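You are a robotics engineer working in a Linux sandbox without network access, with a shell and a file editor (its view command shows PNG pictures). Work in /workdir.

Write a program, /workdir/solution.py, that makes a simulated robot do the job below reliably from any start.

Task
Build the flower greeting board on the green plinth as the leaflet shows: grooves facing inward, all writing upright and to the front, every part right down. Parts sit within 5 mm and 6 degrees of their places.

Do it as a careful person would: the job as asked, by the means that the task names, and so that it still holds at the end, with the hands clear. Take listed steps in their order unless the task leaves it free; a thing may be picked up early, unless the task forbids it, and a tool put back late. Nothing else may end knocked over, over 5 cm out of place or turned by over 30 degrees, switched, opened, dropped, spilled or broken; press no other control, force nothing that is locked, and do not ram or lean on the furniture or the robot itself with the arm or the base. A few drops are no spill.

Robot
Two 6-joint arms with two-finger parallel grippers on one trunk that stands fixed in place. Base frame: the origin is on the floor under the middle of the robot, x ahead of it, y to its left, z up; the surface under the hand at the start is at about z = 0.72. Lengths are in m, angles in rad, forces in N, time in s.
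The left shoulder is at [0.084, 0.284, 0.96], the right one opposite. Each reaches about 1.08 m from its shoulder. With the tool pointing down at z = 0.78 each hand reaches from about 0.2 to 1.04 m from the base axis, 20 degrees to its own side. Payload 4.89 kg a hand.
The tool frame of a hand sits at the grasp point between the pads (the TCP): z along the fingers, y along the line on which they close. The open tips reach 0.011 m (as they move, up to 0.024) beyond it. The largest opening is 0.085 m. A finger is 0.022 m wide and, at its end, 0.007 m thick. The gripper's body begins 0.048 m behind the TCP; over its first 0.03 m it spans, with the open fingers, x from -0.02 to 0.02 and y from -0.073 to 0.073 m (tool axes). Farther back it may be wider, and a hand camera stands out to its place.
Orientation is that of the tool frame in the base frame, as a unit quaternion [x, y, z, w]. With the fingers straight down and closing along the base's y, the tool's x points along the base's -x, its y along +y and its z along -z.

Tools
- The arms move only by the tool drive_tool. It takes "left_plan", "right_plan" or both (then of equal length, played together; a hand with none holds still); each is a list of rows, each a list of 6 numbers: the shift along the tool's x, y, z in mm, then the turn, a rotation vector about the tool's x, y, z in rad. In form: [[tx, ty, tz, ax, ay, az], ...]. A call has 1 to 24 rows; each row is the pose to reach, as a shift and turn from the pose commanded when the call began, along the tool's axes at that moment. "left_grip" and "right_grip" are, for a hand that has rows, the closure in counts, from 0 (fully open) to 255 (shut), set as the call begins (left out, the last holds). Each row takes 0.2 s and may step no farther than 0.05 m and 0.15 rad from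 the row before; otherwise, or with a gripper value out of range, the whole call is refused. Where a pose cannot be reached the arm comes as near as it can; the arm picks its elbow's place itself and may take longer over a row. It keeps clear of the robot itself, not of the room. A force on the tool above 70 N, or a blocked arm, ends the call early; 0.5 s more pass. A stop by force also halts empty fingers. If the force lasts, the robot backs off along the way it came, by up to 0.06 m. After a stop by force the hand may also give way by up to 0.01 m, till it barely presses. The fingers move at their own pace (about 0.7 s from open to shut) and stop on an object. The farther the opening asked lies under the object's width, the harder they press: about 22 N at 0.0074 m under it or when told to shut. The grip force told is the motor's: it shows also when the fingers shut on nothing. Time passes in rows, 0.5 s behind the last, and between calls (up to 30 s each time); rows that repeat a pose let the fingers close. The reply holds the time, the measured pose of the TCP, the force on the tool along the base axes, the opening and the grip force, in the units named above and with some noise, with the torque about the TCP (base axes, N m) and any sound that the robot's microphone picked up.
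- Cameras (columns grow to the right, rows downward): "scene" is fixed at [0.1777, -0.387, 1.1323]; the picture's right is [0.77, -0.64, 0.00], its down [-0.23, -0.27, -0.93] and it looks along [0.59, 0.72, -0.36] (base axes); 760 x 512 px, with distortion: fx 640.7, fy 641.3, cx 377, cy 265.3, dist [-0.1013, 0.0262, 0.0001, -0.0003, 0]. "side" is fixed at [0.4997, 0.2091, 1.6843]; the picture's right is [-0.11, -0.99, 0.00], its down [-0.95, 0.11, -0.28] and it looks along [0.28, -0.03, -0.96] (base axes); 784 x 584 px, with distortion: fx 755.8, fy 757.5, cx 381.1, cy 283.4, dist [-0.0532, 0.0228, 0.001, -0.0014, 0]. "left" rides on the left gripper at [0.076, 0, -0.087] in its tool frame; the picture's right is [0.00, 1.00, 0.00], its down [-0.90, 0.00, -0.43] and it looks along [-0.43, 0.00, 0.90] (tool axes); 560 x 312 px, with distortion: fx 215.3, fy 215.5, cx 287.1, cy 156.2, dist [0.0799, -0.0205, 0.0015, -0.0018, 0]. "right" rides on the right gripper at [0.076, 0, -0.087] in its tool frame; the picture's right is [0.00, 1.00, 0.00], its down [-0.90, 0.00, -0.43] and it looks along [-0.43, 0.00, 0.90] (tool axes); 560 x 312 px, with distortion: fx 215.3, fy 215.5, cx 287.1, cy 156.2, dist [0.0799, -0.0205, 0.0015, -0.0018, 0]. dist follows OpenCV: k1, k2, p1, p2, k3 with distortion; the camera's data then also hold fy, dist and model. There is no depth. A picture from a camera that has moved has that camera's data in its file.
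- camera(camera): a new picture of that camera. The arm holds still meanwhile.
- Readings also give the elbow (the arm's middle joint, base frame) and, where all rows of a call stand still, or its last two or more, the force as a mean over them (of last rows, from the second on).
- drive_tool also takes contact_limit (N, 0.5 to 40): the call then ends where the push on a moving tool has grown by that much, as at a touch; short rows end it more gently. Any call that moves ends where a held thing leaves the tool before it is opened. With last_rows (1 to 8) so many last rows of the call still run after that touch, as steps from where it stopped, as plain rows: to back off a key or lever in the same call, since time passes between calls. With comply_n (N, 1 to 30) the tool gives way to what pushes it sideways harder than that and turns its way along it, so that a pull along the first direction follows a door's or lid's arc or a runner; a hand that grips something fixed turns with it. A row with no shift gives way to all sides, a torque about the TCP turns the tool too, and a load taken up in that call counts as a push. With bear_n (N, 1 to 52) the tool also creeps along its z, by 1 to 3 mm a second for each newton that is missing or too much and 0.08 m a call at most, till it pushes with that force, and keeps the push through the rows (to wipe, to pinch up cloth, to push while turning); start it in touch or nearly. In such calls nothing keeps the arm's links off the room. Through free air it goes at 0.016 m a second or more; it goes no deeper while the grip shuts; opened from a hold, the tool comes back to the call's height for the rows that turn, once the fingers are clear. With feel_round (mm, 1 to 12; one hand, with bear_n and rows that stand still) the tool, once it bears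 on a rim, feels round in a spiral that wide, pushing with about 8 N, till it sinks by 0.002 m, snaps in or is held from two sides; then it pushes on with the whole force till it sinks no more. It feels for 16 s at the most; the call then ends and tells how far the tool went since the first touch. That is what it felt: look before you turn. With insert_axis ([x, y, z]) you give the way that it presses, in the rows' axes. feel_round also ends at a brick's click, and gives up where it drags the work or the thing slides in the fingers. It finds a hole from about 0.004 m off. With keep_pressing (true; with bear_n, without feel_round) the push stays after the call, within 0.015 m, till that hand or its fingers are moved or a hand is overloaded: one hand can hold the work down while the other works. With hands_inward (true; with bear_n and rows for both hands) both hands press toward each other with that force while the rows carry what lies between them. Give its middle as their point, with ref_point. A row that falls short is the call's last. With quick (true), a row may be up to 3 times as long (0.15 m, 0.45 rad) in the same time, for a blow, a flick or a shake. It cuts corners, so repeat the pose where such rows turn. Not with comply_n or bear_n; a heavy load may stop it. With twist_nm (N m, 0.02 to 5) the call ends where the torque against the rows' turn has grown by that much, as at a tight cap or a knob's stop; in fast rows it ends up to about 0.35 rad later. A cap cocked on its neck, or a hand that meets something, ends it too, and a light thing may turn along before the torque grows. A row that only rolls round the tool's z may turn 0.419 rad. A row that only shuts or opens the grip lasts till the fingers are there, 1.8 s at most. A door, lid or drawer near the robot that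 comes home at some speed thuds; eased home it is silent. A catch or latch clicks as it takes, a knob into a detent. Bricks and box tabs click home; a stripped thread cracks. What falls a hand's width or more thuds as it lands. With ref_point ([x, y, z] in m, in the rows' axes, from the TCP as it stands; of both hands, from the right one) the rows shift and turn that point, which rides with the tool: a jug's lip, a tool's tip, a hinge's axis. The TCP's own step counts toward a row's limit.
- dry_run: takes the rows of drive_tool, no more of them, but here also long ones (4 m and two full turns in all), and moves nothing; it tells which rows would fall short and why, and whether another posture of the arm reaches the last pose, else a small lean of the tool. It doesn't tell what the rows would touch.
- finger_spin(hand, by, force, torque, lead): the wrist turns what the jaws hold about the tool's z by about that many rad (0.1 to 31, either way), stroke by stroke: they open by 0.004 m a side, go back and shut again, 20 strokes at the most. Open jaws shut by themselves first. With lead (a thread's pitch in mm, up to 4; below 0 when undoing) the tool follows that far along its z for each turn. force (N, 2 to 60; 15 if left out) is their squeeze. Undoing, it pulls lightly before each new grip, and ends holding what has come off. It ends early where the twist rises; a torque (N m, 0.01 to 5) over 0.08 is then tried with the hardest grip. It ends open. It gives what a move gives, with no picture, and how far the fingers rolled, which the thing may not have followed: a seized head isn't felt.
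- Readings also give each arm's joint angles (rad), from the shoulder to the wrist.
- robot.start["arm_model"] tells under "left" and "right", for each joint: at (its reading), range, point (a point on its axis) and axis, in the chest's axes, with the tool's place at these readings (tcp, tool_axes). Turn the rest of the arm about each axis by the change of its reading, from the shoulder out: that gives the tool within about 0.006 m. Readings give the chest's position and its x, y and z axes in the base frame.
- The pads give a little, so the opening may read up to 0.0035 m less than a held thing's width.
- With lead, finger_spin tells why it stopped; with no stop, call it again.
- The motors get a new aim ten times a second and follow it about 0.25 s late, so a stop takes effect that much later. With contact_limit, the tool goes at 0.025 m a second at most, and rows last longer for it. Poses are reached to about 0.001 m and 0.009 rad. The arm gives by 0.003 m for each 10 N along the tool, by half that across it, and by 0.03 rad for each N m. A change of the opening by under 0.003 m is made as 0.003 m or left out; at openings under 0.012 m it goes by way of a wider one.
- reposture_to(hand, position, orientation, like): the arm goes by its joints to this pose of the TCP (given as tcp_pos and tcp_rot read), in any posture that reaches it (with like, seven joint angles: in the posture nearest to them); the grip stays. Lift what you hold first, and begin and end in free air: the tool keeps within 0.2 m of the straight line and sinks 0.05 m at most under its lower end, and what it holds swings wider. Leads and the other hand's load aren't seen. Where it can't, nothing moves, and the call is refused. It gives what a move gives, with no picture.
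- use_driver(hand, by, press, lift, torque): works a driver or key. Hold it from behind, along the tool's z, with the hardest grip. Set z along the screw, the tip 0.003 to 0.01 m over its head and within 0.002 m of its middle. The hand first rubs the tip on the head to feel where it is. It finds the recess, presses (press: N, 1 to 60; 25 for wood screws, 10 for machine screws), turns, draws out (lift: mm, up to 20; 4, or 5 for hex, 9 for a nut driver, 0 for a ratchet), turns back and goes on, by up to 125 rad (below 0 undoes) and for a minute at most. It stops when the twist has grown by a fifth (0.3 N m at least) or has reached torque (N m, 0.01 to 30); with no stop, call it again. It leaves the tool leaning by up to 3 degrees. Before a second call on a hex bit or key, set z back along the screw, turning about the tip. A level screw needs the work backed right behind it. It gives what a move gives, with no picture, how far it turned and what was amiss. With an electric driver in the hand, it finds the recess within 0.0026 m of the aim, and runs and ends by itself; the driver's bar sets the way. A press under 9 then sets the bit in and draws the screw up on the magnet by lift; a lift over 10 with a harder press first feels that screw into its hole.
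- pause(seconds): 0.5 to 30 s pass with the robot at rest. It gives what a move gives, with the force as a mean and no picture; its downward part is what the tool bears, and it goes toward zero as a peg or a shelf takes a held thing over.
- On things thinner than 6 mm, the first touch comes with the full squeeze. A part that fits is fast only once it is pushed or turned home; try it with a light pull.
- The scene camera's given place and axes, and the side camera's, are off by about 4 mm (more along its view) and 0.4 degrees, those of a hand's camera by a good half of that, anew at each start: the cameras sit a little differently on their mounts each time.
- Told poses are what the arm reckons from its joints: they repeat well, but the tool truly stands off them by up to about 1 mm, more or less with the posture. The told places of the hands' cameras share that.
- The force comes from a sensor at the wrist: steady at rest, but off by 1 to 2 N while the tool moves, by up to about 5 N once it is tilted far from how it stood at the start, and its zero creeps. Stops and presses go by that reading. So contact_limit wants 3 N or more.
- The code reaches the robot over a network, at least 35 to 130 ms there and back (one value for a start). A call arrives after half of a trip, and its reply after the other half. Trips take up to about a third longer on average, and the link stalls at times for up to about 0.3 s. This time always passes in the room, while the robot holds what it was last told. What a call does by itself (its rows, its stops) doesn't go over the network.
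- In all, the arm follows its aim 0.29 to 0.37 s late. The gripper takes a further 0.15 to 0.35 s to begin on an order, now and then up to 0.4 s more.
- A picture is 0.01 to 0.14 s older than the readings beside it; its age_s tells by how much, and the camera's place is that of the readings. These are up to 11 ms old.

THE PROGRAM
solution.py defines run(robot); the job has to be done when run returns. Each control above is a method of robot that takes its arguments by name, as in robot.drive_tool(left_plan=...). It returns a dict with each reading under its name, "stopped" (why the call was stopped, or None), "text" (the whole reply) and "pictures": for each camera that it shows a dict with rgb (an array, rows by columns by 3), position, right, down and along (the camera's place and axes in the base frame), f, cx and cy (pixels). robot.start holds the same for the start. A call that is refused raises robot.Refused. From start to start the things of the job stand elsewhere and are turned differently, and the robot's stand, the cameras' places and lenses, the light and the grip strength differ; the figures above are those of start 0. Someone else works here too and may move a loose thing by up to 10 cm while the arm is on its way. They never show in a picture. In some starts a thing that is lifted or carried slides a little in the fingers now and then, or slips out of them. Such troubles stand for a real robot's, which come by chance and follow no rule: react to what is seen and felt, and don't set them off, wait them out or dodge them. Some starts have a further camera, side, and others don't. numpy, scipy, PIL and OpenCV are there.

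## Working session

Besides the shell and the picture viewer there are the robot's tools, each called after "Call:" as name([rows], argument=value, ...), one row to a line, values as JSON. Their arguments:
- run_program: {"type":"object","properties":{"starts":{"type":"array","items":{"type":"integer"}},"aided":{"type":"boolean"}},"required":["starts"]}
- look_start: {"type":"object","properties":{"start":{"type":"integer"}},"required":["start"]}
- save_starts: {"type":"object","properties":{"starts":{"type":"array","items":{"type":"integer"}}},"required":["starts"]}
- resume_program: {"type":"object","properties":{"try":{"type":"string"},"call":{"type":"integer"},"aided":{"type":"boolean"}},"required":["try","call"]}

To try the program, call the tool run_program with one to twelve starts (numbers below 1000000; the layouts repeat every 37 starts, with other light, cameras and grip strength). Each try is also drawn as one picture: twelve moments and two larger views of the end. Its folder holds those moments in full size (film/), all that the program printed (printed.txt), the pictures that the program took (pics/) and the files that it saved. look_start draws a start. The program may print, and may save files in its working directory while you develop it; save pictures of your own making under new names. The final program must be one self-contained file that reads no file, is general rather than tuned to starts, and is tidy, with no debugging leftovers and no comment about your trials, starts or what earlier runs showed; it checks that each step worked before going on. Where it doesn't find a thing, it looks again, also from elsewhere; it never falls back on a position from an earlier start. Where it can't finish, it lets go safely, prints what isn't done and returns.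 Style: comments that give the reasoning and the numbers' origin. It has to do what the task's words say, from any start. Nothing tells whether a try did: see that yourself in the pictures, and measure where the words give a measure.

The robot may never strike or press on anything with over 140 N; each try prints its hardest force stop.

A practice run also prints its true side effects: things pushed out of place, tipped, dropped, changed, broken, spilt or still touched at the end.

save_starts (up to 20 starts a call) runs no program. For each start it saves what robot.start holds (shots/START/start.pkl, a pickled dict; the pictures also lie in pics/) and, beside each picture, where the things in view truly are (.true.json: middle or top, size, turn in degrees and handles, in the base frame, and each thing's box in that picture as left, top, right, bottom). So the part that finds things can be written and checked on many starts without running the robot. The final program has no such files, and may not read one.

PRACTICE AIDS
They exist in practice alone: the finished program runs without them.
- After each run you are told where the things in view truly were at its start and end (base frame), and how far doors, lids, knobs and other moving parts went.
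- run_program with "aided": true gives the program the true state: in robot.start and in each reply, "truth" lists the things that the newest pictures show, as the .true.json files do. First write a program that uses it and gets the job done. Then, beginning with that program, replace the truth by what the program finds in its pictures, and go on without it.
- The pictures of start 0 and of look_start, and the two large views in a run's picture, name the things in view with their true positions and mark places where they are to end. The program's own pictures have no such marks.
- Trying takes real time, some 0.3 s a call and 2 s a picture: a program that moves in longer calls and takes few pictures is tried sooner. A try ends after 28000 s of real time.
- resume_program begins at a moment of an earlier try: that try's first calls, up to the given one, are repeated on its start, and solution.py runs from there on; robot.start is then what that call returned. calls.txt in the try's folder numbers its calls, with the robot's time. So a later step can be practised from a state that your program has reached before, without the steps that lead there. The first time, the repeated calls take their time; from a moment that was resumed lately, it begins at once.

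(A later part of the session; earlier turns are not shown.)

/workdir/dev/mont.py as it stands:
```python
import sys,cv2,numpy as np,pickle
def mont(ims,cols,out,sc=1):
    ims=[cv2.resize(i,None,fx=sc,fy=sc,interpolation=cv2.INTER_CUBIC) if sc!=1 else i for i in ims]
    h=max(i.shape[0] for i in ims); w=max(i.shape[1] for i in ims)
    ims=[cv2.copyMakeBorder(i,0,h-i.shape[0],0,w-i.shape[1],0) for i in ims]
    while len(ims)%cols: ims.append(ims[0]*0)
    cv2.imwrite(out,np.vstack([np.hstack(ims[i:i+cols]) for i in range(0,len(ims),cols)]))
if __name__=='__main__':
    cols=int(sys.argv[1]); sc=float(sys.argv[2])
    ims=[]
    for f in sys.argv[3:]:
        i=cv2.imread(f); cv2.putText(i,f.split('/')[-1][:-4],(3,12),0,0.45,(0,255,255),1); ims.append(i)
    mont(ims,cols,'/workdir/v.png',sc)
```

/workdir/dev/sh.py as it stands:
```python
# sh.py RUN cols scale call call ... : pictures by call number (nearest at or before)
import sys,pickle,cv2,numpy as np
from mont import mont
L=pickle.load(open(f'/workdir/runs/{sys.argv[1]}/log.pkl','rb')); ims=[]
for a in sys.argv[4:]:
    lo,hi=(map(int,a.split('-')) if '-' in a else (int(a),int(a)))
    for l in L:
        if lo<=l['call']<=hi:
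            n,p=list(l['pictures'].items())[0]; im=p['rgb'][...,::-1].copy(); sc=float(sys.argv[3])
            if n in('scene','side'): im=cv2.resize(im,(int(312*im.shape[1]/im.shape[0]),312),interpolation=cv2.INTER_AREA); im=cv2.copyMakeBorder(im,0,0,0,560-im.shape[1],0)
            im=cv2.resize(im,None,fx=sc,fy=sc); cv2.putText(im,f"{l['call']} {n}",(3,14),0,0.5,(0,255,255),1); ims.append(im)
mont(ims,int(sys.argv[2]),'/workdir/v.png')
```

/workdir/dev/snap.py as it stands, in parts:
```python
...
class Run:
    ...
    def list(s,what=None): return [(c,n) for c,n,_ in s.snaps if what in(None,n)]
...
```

Call:
run_program(starts=[154,155,156,157], aided=true)

```text
start 154: the program ran to its end; ended at 3642 s after 1576 calls; force stops 0; side effects: none; picture: runs/039_start154/film.png
truly, at the start (base frame, m): green plinth middle [0.454, 0.648, 0.734], turned -36.0 degrees; red lettered panel middle [0.221, 0.653, 0.759], turned -45.0 degrees; blue lettered panel middle [0.267, 0.698, 0.759], turned -45.0 degrees; gold grooved post middle [0.601, 0.438, 0.812], turned -135.0 degrees; yellow posy middle [0.528, 0.285, 0.748], turned 79.0 degrees; gold grooved post middle [0.658, 0.382, 0.812], turned -135.0 degrees; yellow posy middle [0.561, 0.509, 0.748], turned 43.0 degrees; pink flower crown middle [0.389, 0.48, 0.751], turned -48.0 degrees; white name card middle [0.548, 0.329, 0.745], turned -45.0 degrees; sleeve with two leaves middle [0.757, 0.226, 0.747], turned -45.0 degrees; narrow pink petal cup middle [0.698, 0.285, 0.749], turned -45.0 degrees; pale green calyx middle [0.818, 0.165, 0.738], turned -45.0 degrees; white battery with a red end middle [0.824, 0.053, 0.733], turned -45.0 degrees; stem with a brass nut middle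 [0.756, 0.343, 0.772], turned -45.0 degrees; wide red petal cup middle [0.818, 0.281, 0.747], turned -45.0 degrees; cream light bud middle [0.875, 0.224, 0.752], turned -45.0 degrees
truly, at the end (base frame, m): green plinth middle [0.455, 0.647, 0.734], turned -36.0 degrees; red lettered panel middle [0.466, 0.664, 0.781], turned -36.0 degrees; blue lettered panel middle [0.467, 0.664, 0.847], turned -36.0 degrees; gold grooved post middle [0.385, 0.722, 0.812], turned -36.0 degrees; yellow posy middle [0.509, 0.573, 0.756], turned 115.0 degrees; gold grooved post middle [0.547, 0.605, 0.812], turned 144.0 degrees; yellow posy middle [0.367, 0.676, 0.756], turned 167.0 degrees; pink flower crown middle [0.466, 0.663, 0.914], turned 144.0 degrees; white name card middle [0.508, 0.473, 0.74], turned 143.0 degrees; narrow pink petal cup middle [0.698, 0.285, 0.749], turned -45.0 degrees; stem with a brass nut middle [0.756, 0.343, 0.772], turned -45.0 degrees; sleeve with two leaves middle [0.757, 0.226, 0.747], turned -45.0 degrees
the post slipped out of the left hand; trying again
the blue panel slipped out of the left hand; trying again
the blue panel slipped out of the left hand; trying again
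no hand could take the blue panel where it was; trying again
no hand could take the blue panel where it was; trying again
the crown slipped out of the left hand; trying again
no hand could take the blue panel where it was; trying again
no hand could take the blue panel where it was; trying again
no hand could take the blue panel where it was; trying again
no hand could take the posy where it was; trying again
the posy slipped out of the left hand; trying again
the posy slipped out of the left hand; trying again
the name card cannot be passed to the other hand; trying again
the name card slipped out of the right hand; trying again
the name card does not seem to sit right; trying again
the name card cannot be passed to the other hand; trying again
the name card cannot be passed to the other hand; trying again
the name card cannot be passed to the other hand; trying again
the name card cannot be passed to the other hand; trying again
the name card cannot be passed to the other hand; trying again
the name card cannot be passed to the other hand; trying again
the name card slipped out of the left hand; trying again
the name card cannot be passed to the other hand; trying again
the name card cannot be passed to the other hand; trying again
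the name card cannot be passed to the other hand; trying again
the name card cannot be passed to the other hand; trying again
Stopped: the name card cannot be passed to the other hand.
Not done: name card.

start 155: the program ran to its end; ended at 1789 s after 726 calls; force stops 0; side effects: none; picture: runs/039_start155/film.png
truly, at the start (base frame, m): green plinth middle [0.81, 0.137, 0.734], turned -95.0 degrees; red lettered panel middle [0.618, 0.355, 0.759], turned -90.0 degrees; blue lettered panel middle [0.682, 0.355, 0.759], turned -90.0 degrees; gold grooved post middle [0.735, -0.065, 0.812], turned -180.0 degrees; yellow posy middle [0.621, -0.206, 0.748], turned -45.0 degrees; gold grooved post middle [0.735, -0.145, 0.812], turned -180.0 degrees; yellow posy middle [0.845, -0.042, 0.748], turned -35.0 degrees; pink flower crown middle [0.622, 0.118, 0.751], turned -88.0 degrees; white name card middle [0.62, -0.105, 0.745], turned -90.0 degrees; narrow pink petal cup middle [0.695, -0.242, 0.749], turned -90.0 degrees; sleeve with two leaves middle [0.695, -0.325, 0.747], turned -90.0 degrees; stem with a brass nut middle [0.777, -0.242, 0.772], turned -90.0 degrees; wide red petal cup middle [0.777, -0.33, 0.747], turned -90.0 degrees; pale green calyx middle [0.695, -0.412, 0.738], turned -90.0 degrees; cream light bud middle [0.777, -0.41, 0.752], turned -90.0 degrees; white battery with a red end middle [0.62, -0.495, 0.733], turned -90.0 degrees
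truly, at the end (base frame, m): green plinth middle [0.81, 0.137, 0.734], turned -95.0 degrees; red lettered panel middle [0.829, 0.137, 0.781], turned -95.0 degrees; blue lettered panel middle [0.83, 0.136, 0.847], turned -95.0 degrees; gold grooved post middle [0.838, 0.235, 0.812], turned -95.0 degrees; yellow posy middle [0.789, 0.227, 0.756], turned -16.0 degrees; gold grooved post middle [0.821, 0.036, 0.812], turned 86.0 degrees; yellow posy middle [0.774, 0.052, 0.756], turned -149.0 degrees; pink flower crown middle [0.829, 0.136, 0.914], turned 85.0 degrees; white name card middle [0.78, 0.14, 0.758], turned -95.0 degrees; narrow pink petal cup middle [0.695, -0.242, 0.749], turned -90.0 degrees; sleeve with two leaves middle [0.695, -0.325, 0.747], turned -90.0 degrees; stem with a brass nut middle [0.777, -0.242, 0.772], turned -90.0 degrees
the red panel slipped out of the left hand; trying again
the blue panel slipped out of the left hand; trying again
the crown has moved; trying again
the crown slipped out of the left hand; trying again
the name card slipped out of the left hand; trying again
no hand could take the name card where it was; trying again
no hand could take the name card where it was; trying again
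no hand could take the name card where it was; trying again
no hand could take the name card where it was; trying again
no hand could take the name card where it was; trying again
no hand could take the name card where it was; trying again
no hand could take the name card where it was; trying again
no hand could take the name card where it was; trying again
no hand could take the name card where it was; trying again
no hand could take the name card where it was; trying again
no hand could take the name card where it was; trying again
no hand could take the name card where it was; trying again
The board is built.

start 156: the program ran to its end; ended at 1981 s after 802 calls; force stops 0; side effects: none; picture: runs/039_start156/film.png
truly, at the start (base frame, m): green plinth middle [0.81, 0.113, 0.734], turned -87.0 degrees; red lettered panel middle [0.618, 0.355, 0.759], turned -90.0 degrees; blue lettered panel middle [0.682, 0.355, 0.759], turned -90.0 degrees; gold grooved post middle [0.735, -0.065, 0.812], turned -180.0 degrees; yellow posy middle [0.688, 0.031, 0.748], turned 45.0 degrees; gold grooved post middle [0.735, -0.145, 0.812], turned -180.0 degrees; yellow posy middle [0.624, -0.247, 0.748], turned -7.0 degrees; pink flower crown middle [0.6, 0.097, 0.751], turned -82.0 degrees; white name card middle [0.62, -0.105, 0.745], turned -90.0 degrees; narrow pink petal cup middle [0.695, -0.242, 0.749], turned -90.0 degrees; sleeve with two leaves middle [0.695, -0.325, 0.747], turned -90.0 degrees; stem with a brass nut middle [0.777, -0.242, 0.772], turned -90.0 degrees; flower board leaflet middle [0.984, 0.26, 0.853], turned -90.0 degrees; wide red petal cup middle [0.777, -0.33, 0.747], turned -90.0 degrees; pale green calyx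 middle [0.695, -0.412, 0.738], turned -90.0 degrees
truly, at the end (base frame, m): green plinth middle [0.81, 0.113, 0.734], turned -87.0 degrees; red lettered panel middle [0.83, 0.115, 0.781], turned -87.0 degrees; blue lettered panel middle [0.83, 0.115, 0.847], turned -87.0 degrees; gold grooved post middle [0.825, 0.214, 0.812], turned -87.0 degrees; yellow posy middle [0.777, 0.2, 0.756], turned -40.0 degrees; gold grooved post middle [0.835, 0.014, 0.812], turned 93.0 degrees; yellow posy middle [0.786, 0.024, 0.756], turned 43.0 degrees; pink flower crown middle [0.83, 0.115, 0.914], turned -87.0 degrees; white name card middle [0.78, 0.112, 0.758], turned -87.0 degrees; narrow pink petal cup middle [0.695, -0.242, 0.749], turned -90.0 degrees; sleeve with two leaves middle [0.695, -0.325, 0.747], turned -90.0 degrees; stem with a brass nut middle [0.777, -0.242, 0.772], turned -90.0 degrees
the post slipped out of the left hand; trying again
no hand could take the post where it was; trying again
no hand could take the post where it was; trying again
no hand could take the post where it was; trying again
no hand could take the post where it was; trying again
the post slipped out of the left hand; trying again
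the red panel slipped out of the left hand; trying again
no hand could take the red panel where it was; trying again
no hand could take the red panel where it was; trying again
no hand could take the red panel where it was; trying again
no hand could take the red panel where it was; trying again
no hand could take the red panel where it was; trying again
the posy slipped out of the left hand; trying again
The board is built.

start 157: the program ran to its end; ended at 1165 s after 524 calls; force stops 0; side effects: none; picture: runs/039_start157/film.png
truly, at the start (base frame, m): green plinth middle [0.842, -0.274, 0.734], turned -144.0 degrees; red lettered panel middle [0.9, 0.027, 0.759], turned -135.0 degrees; blue lettered panel middle [0.945, -0.019, 0.759], turned -135.0 degrees; gold grooved post middle [0.686, -0.353, 0.812], turned 135.0 degrees; yellow posy middle [0.565, -0.254, 0.748], turned 171.0 degrees; gold grooved post middle [0.629, -0.41, 0.812], turned 135.0 degrees; yellow posy middle [0.737, -0.202, 0.748], turned 85.0 degrees; pink flower crown middle [0.694, -0.147, 0.751], turned -135.0 degrees; white name card middle [0.576, -0.3, 0.745], turned -135.0 degrees; narrow pink petal cup middle [0.533, -0.45, 0.749], turned -135.0 degrees; stem with a brass nut middle [0.591, -0.508, 0.772], turned -135.0 degrees; sleeve with two leaves middle [0.474, -0.509, 0.747], turned -135.0 degrees; wide red petal cup middle [0.528, -0.57, 0.747], turned -135.0 degrees; cream light bud middle [0.472, -0.627, 0.752], turned -135.0 degrees; pale green calyx middle [0.412, -0.571, 0.738], turned -135.0 degrees
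truly, at the end (base frame, m): green plinth middle [0.842, -0.274, 0.734], turned -144.0 degrees; red lettered panel middle [0.855, -0.29, 0.781], turned -144.0 degrees; blue lettered panel middle [0.854, -0.29, 0.847], turned -144.0 degrees; gold grooved post middle [0.935, -0.231, 0.812], turned -144.0 degrees; yellow posy middle [0.754, -0.303, 0.756], turned 54.0 degrees; gold grooved post middle [0.773, -0.349, 0.812], turned 36.0 degrees; yellow posy middle [0.896, -0.2, 0.756], turned -17.0 degrees; pink flower crown middle [0.854, -0.29, 0.914], turned -144.0 degrees; white name card middle [0.825, -0.25, 0.758], turned -144.0 degrees; narrow pink petal cup middle [0.533, -0.45, 0.749], turned -135.0 degrees; stem with a brass nut middle [0.591, -0.508, 0.772], turned -135.0 degrees; sleeve with two leaves middle [0.474, -0.509, 0.747], turned -135.0 degrees; wide red petal cup middle [0.528, -0.57, 0.747], turned -135.0 degrees; cream light bud middle [0.472, -0.627, 0.752], turned -135.0 degrees; pale green calyx middle [0.412, -0.571, 0.738], turned -135.0 degrees
the crown slipped out of the right hand; trying again
the posy slipped out of the left hand; trying again
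the posy slipped out of the right hand; trying again
the name card slipped out of the right hand; trying again
The board is built.
```

```bash
cd /workdir/dev; export PYTHONPATH=.:$PYTHONPATH; python verdict.py 039 | cut -c1-150 | grep -v "slipped"
```

```text
039_start154 ['card [ 132. -113.   80.] y-86 t146'] 1566 3642s END cpu 594 rss 1057
      67   INJECTED drop left post [601 438 960]
     246   INJECTED drop blue panel [404 638 972]
     301  ! NO PICK
     359  ! attempt no hand could take the blue panel where it was
     377  ! NO PICK
     475  ! attempt no hand could take the blue panel where it was
     492  ! NO PICK
     535   INJECTED drop crown [486 476 842]
     564  ! NO PICK
     582  ! attempt no hand could take the blue panel where it was
     596  ! NO PICK
     638  set down
     644  ! attempt no hand could take the blue panel where it was
     658  ! NO PICK
     682  NUDGED [-23.1 -11.8 0.0]
     682  ! attempt no hand could take the blue panel where it was
     728  handed right -> left
     788  ! NO PICK
     795  NUDGED [-99.6 -83.6 0.0]
     795  ! attempt no hand could take the posy where it was
     812   INJECTED drop left posy [485 423 850]
     848  handed right -> left
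     878   INJECTED drop right posy [514 448 877]
    1017  ! hand_over the name card cannot be passed to the other hand
    1082  handed right -> left
    1096  sits name card False 0.77 le31/31 ri21/23 e17/17 [0.5 0.3 0.1 8.2 -4.6 -6.3] [-0.23 -0.00 -0.21 -0.00][-0 0]
    1096  ! attempt the name card does not seem to sit right
    1107  sits name card False 0.83 le32/32 le33/33 le26/26 le20/22 le20/22 e43/46 [0.4 0.3 0.2 11.0 0.3 -1.5] [-0.37 -0.00 -0.45 -0.0
    1142  ! hand_over the name card cannot be passed to the other hand
    1168  ! hand_over the name card cannot be passed to the other hand
    1192  ! hand_over the name card cannot be passed to the other hand
    1197  set down
    1248  ! hand_over the name card cannot be passed to the other hand
    1254  set down
    1318  ! hand_over the name card cannot be passed to the other hand
    1322  set down
    1371  ! hand_over the name card cannot be passed to the other hand
    1434  ! hand_over the name card cannot be passed to the other hand
    1466  ! hand_over the name card cannot be passed to the other hand
    1492  ! hand_over the name card cannot be passed to the other hand
    1497  set down
    1560  ! hand_over the name card cannot be passed to the other hand
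    1565  set down
039_start155 OK  718 1789s END cpu 365 rss 661
     142   INJECTED drop red panel [619 354 845]
     213   INJECTED drop blue panel [683 346 874]
     278  ! pick the crown has moved
     303   INJECTED drop crown [670 96 840]
     427   INJECTED drop name card [638 -103 810]
     441  ! NO PICK
     447  NUDGED [-0.9 20.2 0.0]
     447  ! attempt no hand could take the name card where it was
     456  ! NO PICK
     456  NUDGED [0.0 0.0 0.0]
     456  ! attempt no hand could take the name card where it was
     462  ! NO PICK
     471  NUDGED [-0.2 -78.8 0.0]
     471  ! attempt no hand could take the name card where it was
     482  ! NO PICK
     488  NUDGED [-0.9 39.5 0.0]
     488  ! attempt no hand could take the name card where it was
     509  ! NO PICK
     515  NUDGED [-0.1 -19.9 0.0]
     515  ! attempt no hand could take the name card where it was
     522  ! NO PICK
     529  NUDGED [0.5 -19.4 0.0]
     529  ! attempt no hand could take the name card where it was
     536  ! NO PICK
     542  NUDGED [-5.5 -19.4 0.0]
     542  ! attempt no hand could take the name card where it was
     550  ! NO PICK
     557  NUDGED [-0.5 -39.8 0.0]
     557  ! attempt no hand could take the name card where it was
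     580  ! NO PICK
     587  NUDGED [-2.7 -19.2 0.0]
     587  ! attempt no hand could take the name card where it was
     597  ! NO PICK
     603  NUDGED [-0.5 -20.6 0.0]
     603  ! attempt no hand could take the name card where it was
     610  ! NO PICK
     617  NUDGED [-0.1 20.0 0.0]
     617  ! attempt no hand could take the name card where it was
     638  ! NO PICK
     645  NUDGED [0.6 77.9 0.0]
     645  ! attempt no hand could take the name card where it was
     684  handed left -> right
     696  handed right -> left
039_start156 OK  794 1981s END cpu 398 rss 887
      70   INJECTED drop left post [742 -44 962]
      85  ! NO PICK
     105  NUDGED [-15.0 12.4 0.0]
     105  ! attempt no hand could take the post where it was
     116  ! NO PICK
     136  NUDGED [-26.6 75.7 0.0]
     136  ! attempt no hand could take the post where it was
     143  ! NO PICK
     163  NUDGED [-35.8 104.3 0.0]
     163  ! attempt no hand could take the post where it was
     170  ! NO PICK
     190  NUDGED [-31.3 8.1 0.0]
     190  ! attempt no hand could take the post where it was
     220  handed left -> right
     250   INJECTED drop right post [776 -78 962]
     322   INJECTED drop red panel [701 231 920]
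     343  ! NO PICK
     366  NUDGED [17.4 149.2 0.0]
     373  ! attempt no hand could take the red panel where it was
     387  ! NO PICK
     406  NUDGED [17.9 49.7 0.0]
     406  ! attempt no hand could take the red panel where it was
     424  ! NO PICK
     438  NUDGED [17.6 34.6 0.0]
     438  ! attempt no hand could take the red panel where it was
     455  ! NO PICK
     468  NUDGED [-10.3 -0.3 0.0]
     468  ! attempt no hand could take the red panel where it was
     485  ! NO PICK
     498  NUDGED [18.0 -36.4 0.0]
     498  ! attempt no hand could take the red panel where it was
     536  handed left -> right
     548  handed right -> left
     689   INJECTED drop right posy [631 -138 857]
     728  handed right -> left
     749   FEEL [-0.5 -1.8 -18.2] stopped in row 3 (left hand): it sank and bears again, or is held from two sides; the commanded pose
039_start157 ['post [-1. -0.  0.] y-180 t0']  516 1165s END cpu 223 rss 668
      89  handed left -> right
     248   INJECTED drop crown [780 -116 862]
     293  handed left -> right
     327   INJECTED drop left posy [689 -214 856]
     378   INJECTED drop right posy [749 -205 865]
     412  handed right -> left
     449   INJECTED drop name card [618 -269 824]
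     484  handed left -> right
     495  handed right -> left
```

```bash
cd /workdir/dev; export PYTHONPATH=.:$PYTHONPATH; awk '$1>=960 && $1<=1200' ../runs/039_start154/debug.txt | cut -c1-175
```

```text
 962 2272s  overview 12
 970 2295s  recognise name card True 0.79 le26/32 ri32/32 ri31/32 e18/19 err[0.5 -1.2 0.6] yaw 179.9 tilt 10.5/11
 970 2295s   sides name card [-0.00 -0.21 -0.00 -0.16][0 0]
 973 2305s   sides name card [-0.20 -0.21 -0.16 -0.16][-1 -2]
 976 2313s   sides name card [-0.29 -0.17 -0.36 -0.19][2 -0]
 976 2313s  found name card False 5 err[2.0 -2.6 1.8] yaw -0.1 tilt 169.4/11
 984 2329s  closed right gap 64.0 tcp [0 5 11] z [0.00 -0.50 0.87] look /33 ri31/33 sc18/19 ri31/33 le3/3 e58/81 err[-0.3 -0.1 0.5] yaw -0.2 tilt 169.5/11
 993 2347s  gauge 0.65 ri20/33 le26/34 le21/21 e0/0 slid [-0 -1 -1 -11 4 1] err[0.3 -1.5 -0.5] yaw -0.6 tilt 67.0/112 | pl 0.77 e22/27
 993 2347s   sides name card [-0.00 -0.34 -0.00 -0.19][0 0]
 995 2350s   sides name card [-0.07 -0.34 -0.06 -0.18][0 0]
 997 2354s   sides name card [-0.06 -0.31 -0.07 -0.50][-0 0]
1005 2377s  gauge 0.66 ri16/33 le27/29 le28/29 e0/0 slid [-0 0 -0 -1 -1 -0] err[-0.2 -1.0 0.2] yaw 179.8 tilt 44.5/44 | pl 0.77 e22/27
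1005 2377s   sides name card [-0.28 -0.16 -0.27 -0.16][1 2]
1007 2380s   sides name card [-0.16 -0.44 -0.16 -0.42][1 2]
1010 2388s   sides name card [-0.26 -0.44 -0.24 -0.42][-1 -2]
1017 2403s  gauge 0.69 ri21/34 le29/35 le31/33 e0/0 slid [2 0 3 -15 4 -5] err[0.8 -1.0 -0.1] yaw 179.5 tilt 62.2/118 | pl 0.77 e22/27
1017 2403s   sides name card [-0.39 -0.00 -0.33 -0.00][0 -0]
1017 2403s  ! hand_over the name card cannot be passed to the other hand
1018 2406s STEP name card
1027 2436s  gauge 0.80 ri22/25 le25/25 le35/36 e0/0 slid [1 -2 1 6 -2 -0] err[-0.7 -0.8 0.0] yaw 0.3 tilt 59.0/121 | pl 0.77 e22/27
1027 2436s   sides name card [-0.00 -0.30 -0.00 -0.31][-0 -0]
1029 2447s  ! drive the name card slipped out of the right hand
1029 2447s STEP name card
1042 2474s  recognise name card True 0.83 ri47/53 ri53/53 le45/52 e48/50 err[0.7 -0.9 0.4] yaw -179.9 tilt 96.5/97
1042 2474s   sides name card [-0.55 -0.00 -0.48 -0.00][0 0]
1042 2474s  found name card False 3 err[0.7 -0.9 0.4] yaw 0.1 tilt 96.5/97
1049 2495s  closed right gap 40.0 tcp [-3 21 20] z [0.13 -0.99 0.00] look 3 le45/52 sc36/36 ri52/52 le23/23 e83/90 err[0.3 -0.6 0.5] yaw 0.3 tilt 96.3/97
1058 2518s  gauge 0.65 ri27/33 le30/39 le12/18 e5/19 slid [-2 0 -0 -1 0 9] err[-0.1 -0.7 -0.7] yaw 0.3 tilt 17.1/17 | pl 0.77 e22/27
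1058 2518s   sides name card [-0.07 -0.16 -0.09 0.06][2 -1]
1060 2522s   sides name card [0.06 -0.22 -0.16 -0.19][2 -1]
1068 2547s  gauge 0.52 ri20/34 le21/40 le18/26 e13/39 slid [-1 -1 1 -5 -1 -0] err[-0.2 -1.8 0.3] yaw 0.4 tilt 18.9/161 | pl 0.77 e22/27
1076 2567s  gauge 0.45 ri22/32 le20/41 le14/38 e7/28 slid [1 1 0 -22 -17 -3] err[0.2 -1.6 0.4] yaw 0.1 tilt 17.5/162 | pl 0.77 e22/27
1080 2582s  closed left gap 64.0 tcp [0 -10 45] z [0.00 0.26 -0.97] look ri22/32 le20/41 le14/38 e7/28 err[-0.0 -1.3 -0.1] yaw 0.2 tilt 17.4/162
1082 2587s  handed right -> left
1088 2596s  gauge 0.82 le41/41 ri25/26 e12/12 slid [1 1 -2 1 0 -6] err[0.3 -0.9 0.6] yaw -0.3 tilt 0.2/180 | pl 0.76 e31/34
1096 2608s  sits name card False 0.77 le31/31 ri21/23 e17/17 [0.5 0.3 0.1 8.2 -4.6 -6.3] [-0.23 -0.00 -0.21 -0.00][-0 0]
1096 2608s  ! attempt the name card does not seem to sit right
1097 2613s STEP name card
1103 2624s  recognise name card True 0.84 le30/30 le31/31 le25/25 e34/35 err[0.5 -1.5 -0.1] yaw -0.3 tilt 0.3/180
1103 2624s   sides name card [-0.35 -0.00 -0.43 -0.00][-0 0]
1105 2631s   sides name card [-0.00 -0.35 -0.00 -0.44][-0 0]
1107 2633s   sides name card [-0.00 -0.35 -0.00 -0.44][0 0]
1107 2633s  found name card False 5 err[0.5 -1.4 -0.1] yaw 179.8 tilt 0.6/180
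1107 2633s  sits name card False 0.83 le32/32 le33/33 le26/26 le20/22 le20/22 e43/46 [0.4 0.3 0.2 11.0 0.3 -1.5] [-0.37 -0.00 -0.45 -0.00][0 0]
1114 2652s  closed left gap 64.0 tcp [0 1 34] z [0.00 -0.38 -0.92] look 5 le20/21 le20/21 ri22/23 le31/31 e55/58 err[0.4 -0.9 -0.1] yaw 179.8 tilt 1.1/180
1122 2671s  gauge 0.73 le30/35 ri30/35 ri15/16 e0/0 slid [0 1 -0 32 1 -8] err[0.7 -1.0 0.5] yaw -179.8 tilt 63.5/117 | pl 0.80 e101/128
1122 2671s   sides name card [-0.00 -0.27 -0.00 -0.43][-0 0]
1128 2682s  gauge 0.60 le29/34 ri17/18 ri8/21 e0/0 slid [-1 -1 1 -17 3 3] err[0.9 -0.3 0.1] yaw -179.6 tilt 50.9/129 | pl 0.80 e101/128
1128 2682s   sides name card [-0.02 -0.22 -0.05 -0.22][-1 -2]
1130 2684s   sides name card [-0.03 -0.22 -0.10 -0.22][0 -2]
1132 2685s   sides name card [-0.07 -0.22 -0.14 -0.21][-1 1]
1138 2695s  gauge 0.64 le14/34 ri32/32 ri22/24 e0/0 slid [1 -2 -3 0 -1 -9] err[0.3 0.7 0.0] yaw -179.9 tilt 70.8/111 | pl 0.80 e101/128
1138 2695s   sides name card [-0.17 -0.18 -0.19 -0.20][-2 -2]
1140 2700s   sides name card [-0.27 -0.18 -0.37 -0.20][-1 2]
1142 2702s   sides name card [-0.18 -0.38 -0.20 -0.54][-1 2]
1142 2702s  ! hand_over the name card cannot be passed to the other hand
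1142 2702s STEP name card
1148 2716s  gauge 0.61 le28/35 ri26/33 ri8/17 e0/0 slid [1 -0 -2 -9 -1 -0] err[1.1 -0.8 0.2] yaw -0.3 tilt 68.8/111 | pl 0.80 e101/128
1148 2716s   sides name card [-0.42 -0.00 -0.32 -0.01][1 -2]
1154 2724s  gauge 0.78 le30/34 ri28/28 ri16/17 e0/0 slid [-1 -0 2 12 4 -2] err[0.7 -0.4 0.2] yaw 179.2 tilt 55.7/125 | pl 0.80 e101/128
1154 2724s   sides name card [-0.08 -0.18 -0.14 -0.19][-1 -2]
1156 2728s   sides name card [-0.15 -0.18 -0.29 -0.19][-1 -2]
1158 2729s   sides name card [-0.21 -0.18 -0.42 -0.19][-2 2]
1164 2738s  gauge 0.66 le28/34 ri21/30 ri15/17 e0/0 slid [2 0 -2 9 7 7] err[1.2 -0.2 0.3] yaw -0.5 tilt 34.8/145 | pl 0.80 e101/128
1164 2738s   sides name card [-0.14 -0.08 -0.21 -0.11][0 -2]
1166 2742s   sides name card [-0.17 -0.14 -0.23 -0.21][2 -2]
1168 2743s   sides name card [-0.14 -0.28 -0.21 -0.37][2 -2]
1168 2743s  ! hand_over the name card cannot be passed to the other hand
1168 2743s STEP name card
1175 2756s  gauge 0.79 le30/35 ri31/31 ri21/21 e0/0 slid [-1 -1 2 -21 -5 -4] err[1.1 -0.7 -0.2] yaw -0.3 tilt 62.2/118 | pl 0.80 e101/128
1175 2756s   sides name card [-0.42 -0.00 -0.40 -0.00][0 -0]
1182 2771s  gauge 0.56 le31/35 ri14/23 ri4/16 e0/0 slid [1 1 -1 -6 -5 5] err[0.3 -1.1 -0.7] yaw 179.6 tilt 32.9/148 | pl 0.80 e101/128
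1182 2771s   sides name card [-0.01 -0.22 -0.02 -0.21][-0 -1]
1184 2773s   sides name card [-0.01 -0.23 -0.03 -0.21][0 0]
1186 2774s   sides name card [-0.02 -0.22 -0.03 -0.21][0 0]
1192 2785s  gauge 0.83 le34/36 ri28/28 ri26/27 e3/3 slid [-1 -0 -0 -9 4 -2] err[0.4 -0.2 -0.1] yaw 179.8 tilt 100.6/79 | pl 0.80 e101/128
1192 2785s   sides name card [-0.00 -0.33 -0.00 -0.31][-0 0]
1192 2785s  ! hand_over the name card cannot be passed to the other hand
1195 2798s   felt 4 short [0.3 -0.3 9.0] F [-0.6, 0.3, 0.0]
1197 2803s  set down
1197 2803s STEP name card
```

```bash
cd /workdir/dev; export PYTHONPATH=.:$PYTHONPATH; awk '$1<965' ../runs/039_start154/debug.txt | grep -i "card" | cut -c1-175; python - <<'EOF'
from snap import *
R=Run('039_start154'); print(R.list('read_print'))
EOF
cat snap.py
```

```text
 339  757s  recognise name card True 0.55 le26/31 le21/32 le11/26 e3/17 err[-0.7 -0.2 -2.6] yaw -4.9 tilt 3.4/11
 354  798s  recognise name card True 0.63 le22/23 le11/26 le25/26 e10/11 err[-43.7 14.6 5.7] yaw 129.3 tilt 50.3/11
 359  809s  found name card True 5 err[-43.7 14.6 5.7] yaw -50.7 tilt 50.3/11
 411  935s  recognise name card False 0.19 le15/35 le5/36 le3/34 e0/0 err[-62.6 14.4 7.0] yaw -167.8 tilt 90.0/11
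 427  974s  recognise name card False 0.28 ri15/45 le16/53 le10/33 e0/35 err[-34.6 105.6 11.9] yaw 129.0 tilt 106.9/11
 434  991s  recognise name card False 0.28 le22/50 le0/24 le16/50 e0/4 err[-59.4 31.2 1.0] yaw 128.9 tilt 141.6/11
 464 1051s  recognise name card True 0.56 le20/36 ri26/28 le19/36 e0/1 err[388.2 -202.1 -2.5] yaw 18.4 tilt 97.9/11
 470 1064s  recognise name card False 0.45 le16/50 le16/49 le40/45 e0/31 err[-32.2 120.4 7.0] yaw -51.7 tilt 126.6/11
 475 1075s  found name card True 5 err[388.7 -200.6 -2.5] yaw -164.8 tilt 82.1/11
 915 2172s STEP name card
 923 2192s  recognise name card True 0.57 le19/38 le31/35 le20/34 e1/3 err[385.4 -196.6 1.4] yaw -163.0 tilt 92.7/11
 935 2213s  recognise name card False 0.39 le20/39 ri3/15 le20/39 e14/35 err[452.1 -237.8 -9.3] yaw -86.6 tilt 1.3/11
[(192, 'read_print'), (236, 'read_print'), (354, 'read_print'), (470, 'read_print')]
"""Run(name).at(call,what) -> job,args : the program's state at a moment of a try"""
import io
from data import *
np.set_printoptions(suppress=True,linewidth=170,precision=2)
class Run:
    def __init__(s,name):
        s.dir=glob.glob(f'/workdir/runs/{name}*')[0] if '_' in name else glob.glob(f'/workdir/runs/{name}_*')[0]
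        s.L=pickle.load(open(s.dir+'/log.pkl','rb')); s.snaps,s.views,s.start=pickle.load(open(s.dir+'/snaps.pkl','rb'))
    def list(s,what=None): return [(c,n) for c,n,_ in s.snaps if what in(None,n)]
    def truth(s,v): return s.L[s.views[v.src][1]].get('truth',[]) if s.views[v.src][1]>=0 else []
    def at(s,call,what):
        blob=[b for c,n,b in s.snaps if n==what and c<=call][-1]; made={}; run=s
        class U(pickle.Unpickler):
            def persistent_load(u,pid):
                k,x=pid
                if k=='class': return getattr(S,x)
                if k=='shape': return [v for v in vars(S).values() if isinstance(v,S.Shape) and v.name==x][0]
                if k=='robot': return None
                if x not in made: made[x]=object.__new__(LazyView); made[x].src=x
                return made[x]
        job,args,marks=U(io.BytesIO(blob)).load()
        for v in vars(S).values():
            if isinstance(v,S.Shape): v.marks,v.slides=marks[v.name] if isinstance(marks[v.name],tuple) else (v.marks,v.slides)
        if not hasattr(job.room,'blocks'):
            r=job.room; r.blocks=S.Boxes()
            if r.stands:
                t=list(r.stands)[0]; keep=r.stands[t]; r.stand_of=lambda t:keep; r.note_stand(t); del r.stand_of
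        if not hasattr(job,'failed_grasps'): job.failed_grasps=[]
        for a in job.rig.arms: a.linkage=S.Linkage(s.start['arm_model'][a.name],s.start['chest position'])
        for v in made.values(): v.__dict__['_mk']=(s,job.rig.cameras); v.camera=job.rig.cameras[s.views[v.src][0]]
        return job,args
class LazyView(S.View):
    def __getattr__(v,a):
        if a.startswith('_') or '_mk' not in v.__dict__: raise AttributeError(a)
        run,cams=v.__dict__.pop('_mk'); name,i,f,h,gain,*nm=run.views[v.src]
        pic=run.start['pictures'][name] if i<0 else run.L[i]['pictures'][name]; cam=cams[name]; keep=cam.gain,cam.wood_pixels,cam.error
        cam.gain,cam.wood_pixels=gain,1e9; cam.rays=getattr(cam,'rays',None); S.View.__init__(v,cam,pic,S.Boxes(f,h)); cam.gain,cam.wood_pixels,_=keep
        if nm: v.name=nm[0]
        v.call=0 if i<0 else run.L[i]['call']
        return getattr(v,a)
def show(ims,cols=None,width=1500):
    rows=[]; cur=[]
    for im in ims:
        if im.size==0: continue
        if cur and sum(i.shape[1]+4 for i in cur)+im.shape[1]>width: rows.append(strip(cur)); cur=[]
        cur.append(im)
    rows.append(strip(cur)); w=max(r.shape[1] for r in rows)
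    cv2.imwrite('/workdir/v.png',np.vstack([cv2.copyMakeBorder(r,0,4,0,w-r.shape[1],0) for r in rows]))
```

```bash
cd /workdir/dev; export PYTHONPATH=.:$PYTHONPATH; awk '$1>=246 && $1<=480' ../runs/039_start154/debug.txt | grep -v "sides\|posts" | cut -c1-140 | head -40;  python sh.py 039_start154 4 0.62 334-359 966-976 | tail -1
```

```text
 246  522s   INJECTED drop blue panel [404 638 972]
 246  522s  ! drive the blue panel slipped out of the left hand
 247  525s STEP blue panel
 267  563s  recognise blue panel True 0.86 le108/111 le105/130 le85/89 e50/57 err[1.9 -2.3 -0.9] yaw -179.8 tilt 84.3/96
 267  563s  found blue panel False 3 err[1.9 -2.3 -0.9] yaw -179.8 tilt 84.3/96
 274  580s  closed left gap 66.0 tcp [2 16 33] z [-0.13 -0.99 0.00] look 111/129 le91/96 sc33/36 le106/112 e66/77 err[1.0 -2.5 -1.2] yaw 179
 278  596s  ! drive the blue panel slipped out of the left hand
 278  596s STEP blue panel
 299  642s  recognise blue panel True 0.92 ri105/113 ri119/120 le102/102 e37/42 err[0.3 -0.8 1.0] yaw -0.5 tilt 52.5/53
 301  650s  found blue panel False 4 err[-0.0 -1.0 1.4] yaw -0.5 tilt 52.5/53
 301  650s  ! NO PICK
 308  670s  recognise board True 0.81 le199/291 le249/279 le290/320 e181/214 at[454 646 810] tilt 0.1
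 308  670s  found board True 3 at[454 646 810] tilt 0.1
 317  698s  recognise crown True 0.83 le181/200 le124/158 le173/200 e34/50 err[-0.1 -1.3 -1.4] yaw 179.6 tilt 0.2/0
 317  698s  found crown True 3 err[-0.1 -1.3 -0.9] yaw 179.6 tilt 0.2/0
 324  718s  recognise posy True 0.74 le34/44 le45/55 le48/57 e24/53 err[-0.2 -1.4 -0.1] yaw -3.0 tilt 85.7/86
 324  718s  found posy True 3 err[-0.2 -1.4 -0.0] yaw -3.0 tilt 85.7/86
 332  738s  recognise posy True 0.83 le38/39 le44/48 le44/47 e0/0 err[0.3 -1.6 -0.5] yaw -41.4 tilt 0.5/0
 332  738s  found posy True 3 err[0.3 -1.6 -0.5] yaw -41.4 tilt 0.5/0
 339  757s  recognise name card True 0.55 le26/31 le21/32 le11/26 e3/17 err[-0.7 -0.2 -2.6] yaw -4.9 tilt 3.4/11
 354  798s  recognise name card True 0.63 le22/23 le11/26 le25/26 e10/11 err[-43.7 14.6 5.7] yaw 129.3 tilt 50.3/11
 359  809s  found name card True 5 err[-43.7 14.6 5.7] yaw -50.7 tilt 50.3/11
 359  809s  ! attempt no hand could take the blue panel where it was
 359  809s STEP blue panel
 373  841s  recognise blue panel True 0.94 le105/107 le102/103 le110/110 e37/41 err[0.0 -1.1 0.9] yaw 179.8 tilt 127.3/53
 377  850s  found blue panel False 5 err[-0.4 -1.0 1.3] yaw 179.6 tilt 127.3/53
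 377  850s  ! NO PICK
 384  870s  recognise board True 0.82 le202/296 le263/275 le246/282 e143/160 at[455 646 810] tilt 0.0
 384  870s  found board True 3 at[455 646 810] tilt 0.0
 391  887s  recognise crown True 0.84 le119/146 le167/194 le169/188 e36/48 err[0.2 -1.5 -1.1] yaw 179.5 tilt 0.4/0
 391  887s  found crown True 3 err[0.2 -1.5 -0.8] yaw 179.5 tilt 0.4/0
 398  907s  recognise posy True 0.77 le37/43 le47/55 le54/63 e13/27 err[0.1 -1.1 0.1] yaw -2.5 tilt 84.7/86
 398  907s  found posy True 3 err[0.1 -1.1 0.1] yaw -2.5 tilt 84.7/86
 405  925s  recognise posy True 0.81 le42/47 le43/47 le44/47 e0/0 err[0.3 -1.5 -0.3] yaw -38.9 tilt 0.4/0
 405  925s  found posy True 3 err[0.3 -1.5 -0.3] yaw -38.9 tilt 0.4/0
 411  935s  recognise name card False 0.19 le15/35 le5/36 le3/34 e0/0 err[-62.6 14.4 7.0] yaw -167.8 tilt 90.0/11
 427  974s  recognise name card False 0.28 ri15/45 le16/53 le10/33 e0/35 err[-34.6 105.6 11.9] yaw 129.0 tilt 106.9/11
 434  991s  recognise name card False 0.28 le22/50 le0/24 le16/50 e0/4 err[-59.4 31.2 1.0] yaw 128.9 tilt 141.6/11
 458 1032s  overview 12
 464 1051s  recognise name card True 0.56 le20/36 ri26/28 le19/36 e0/1 err[388.2 -202.1 -2.5] yaw 18.4 tilt 97.9/11
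```

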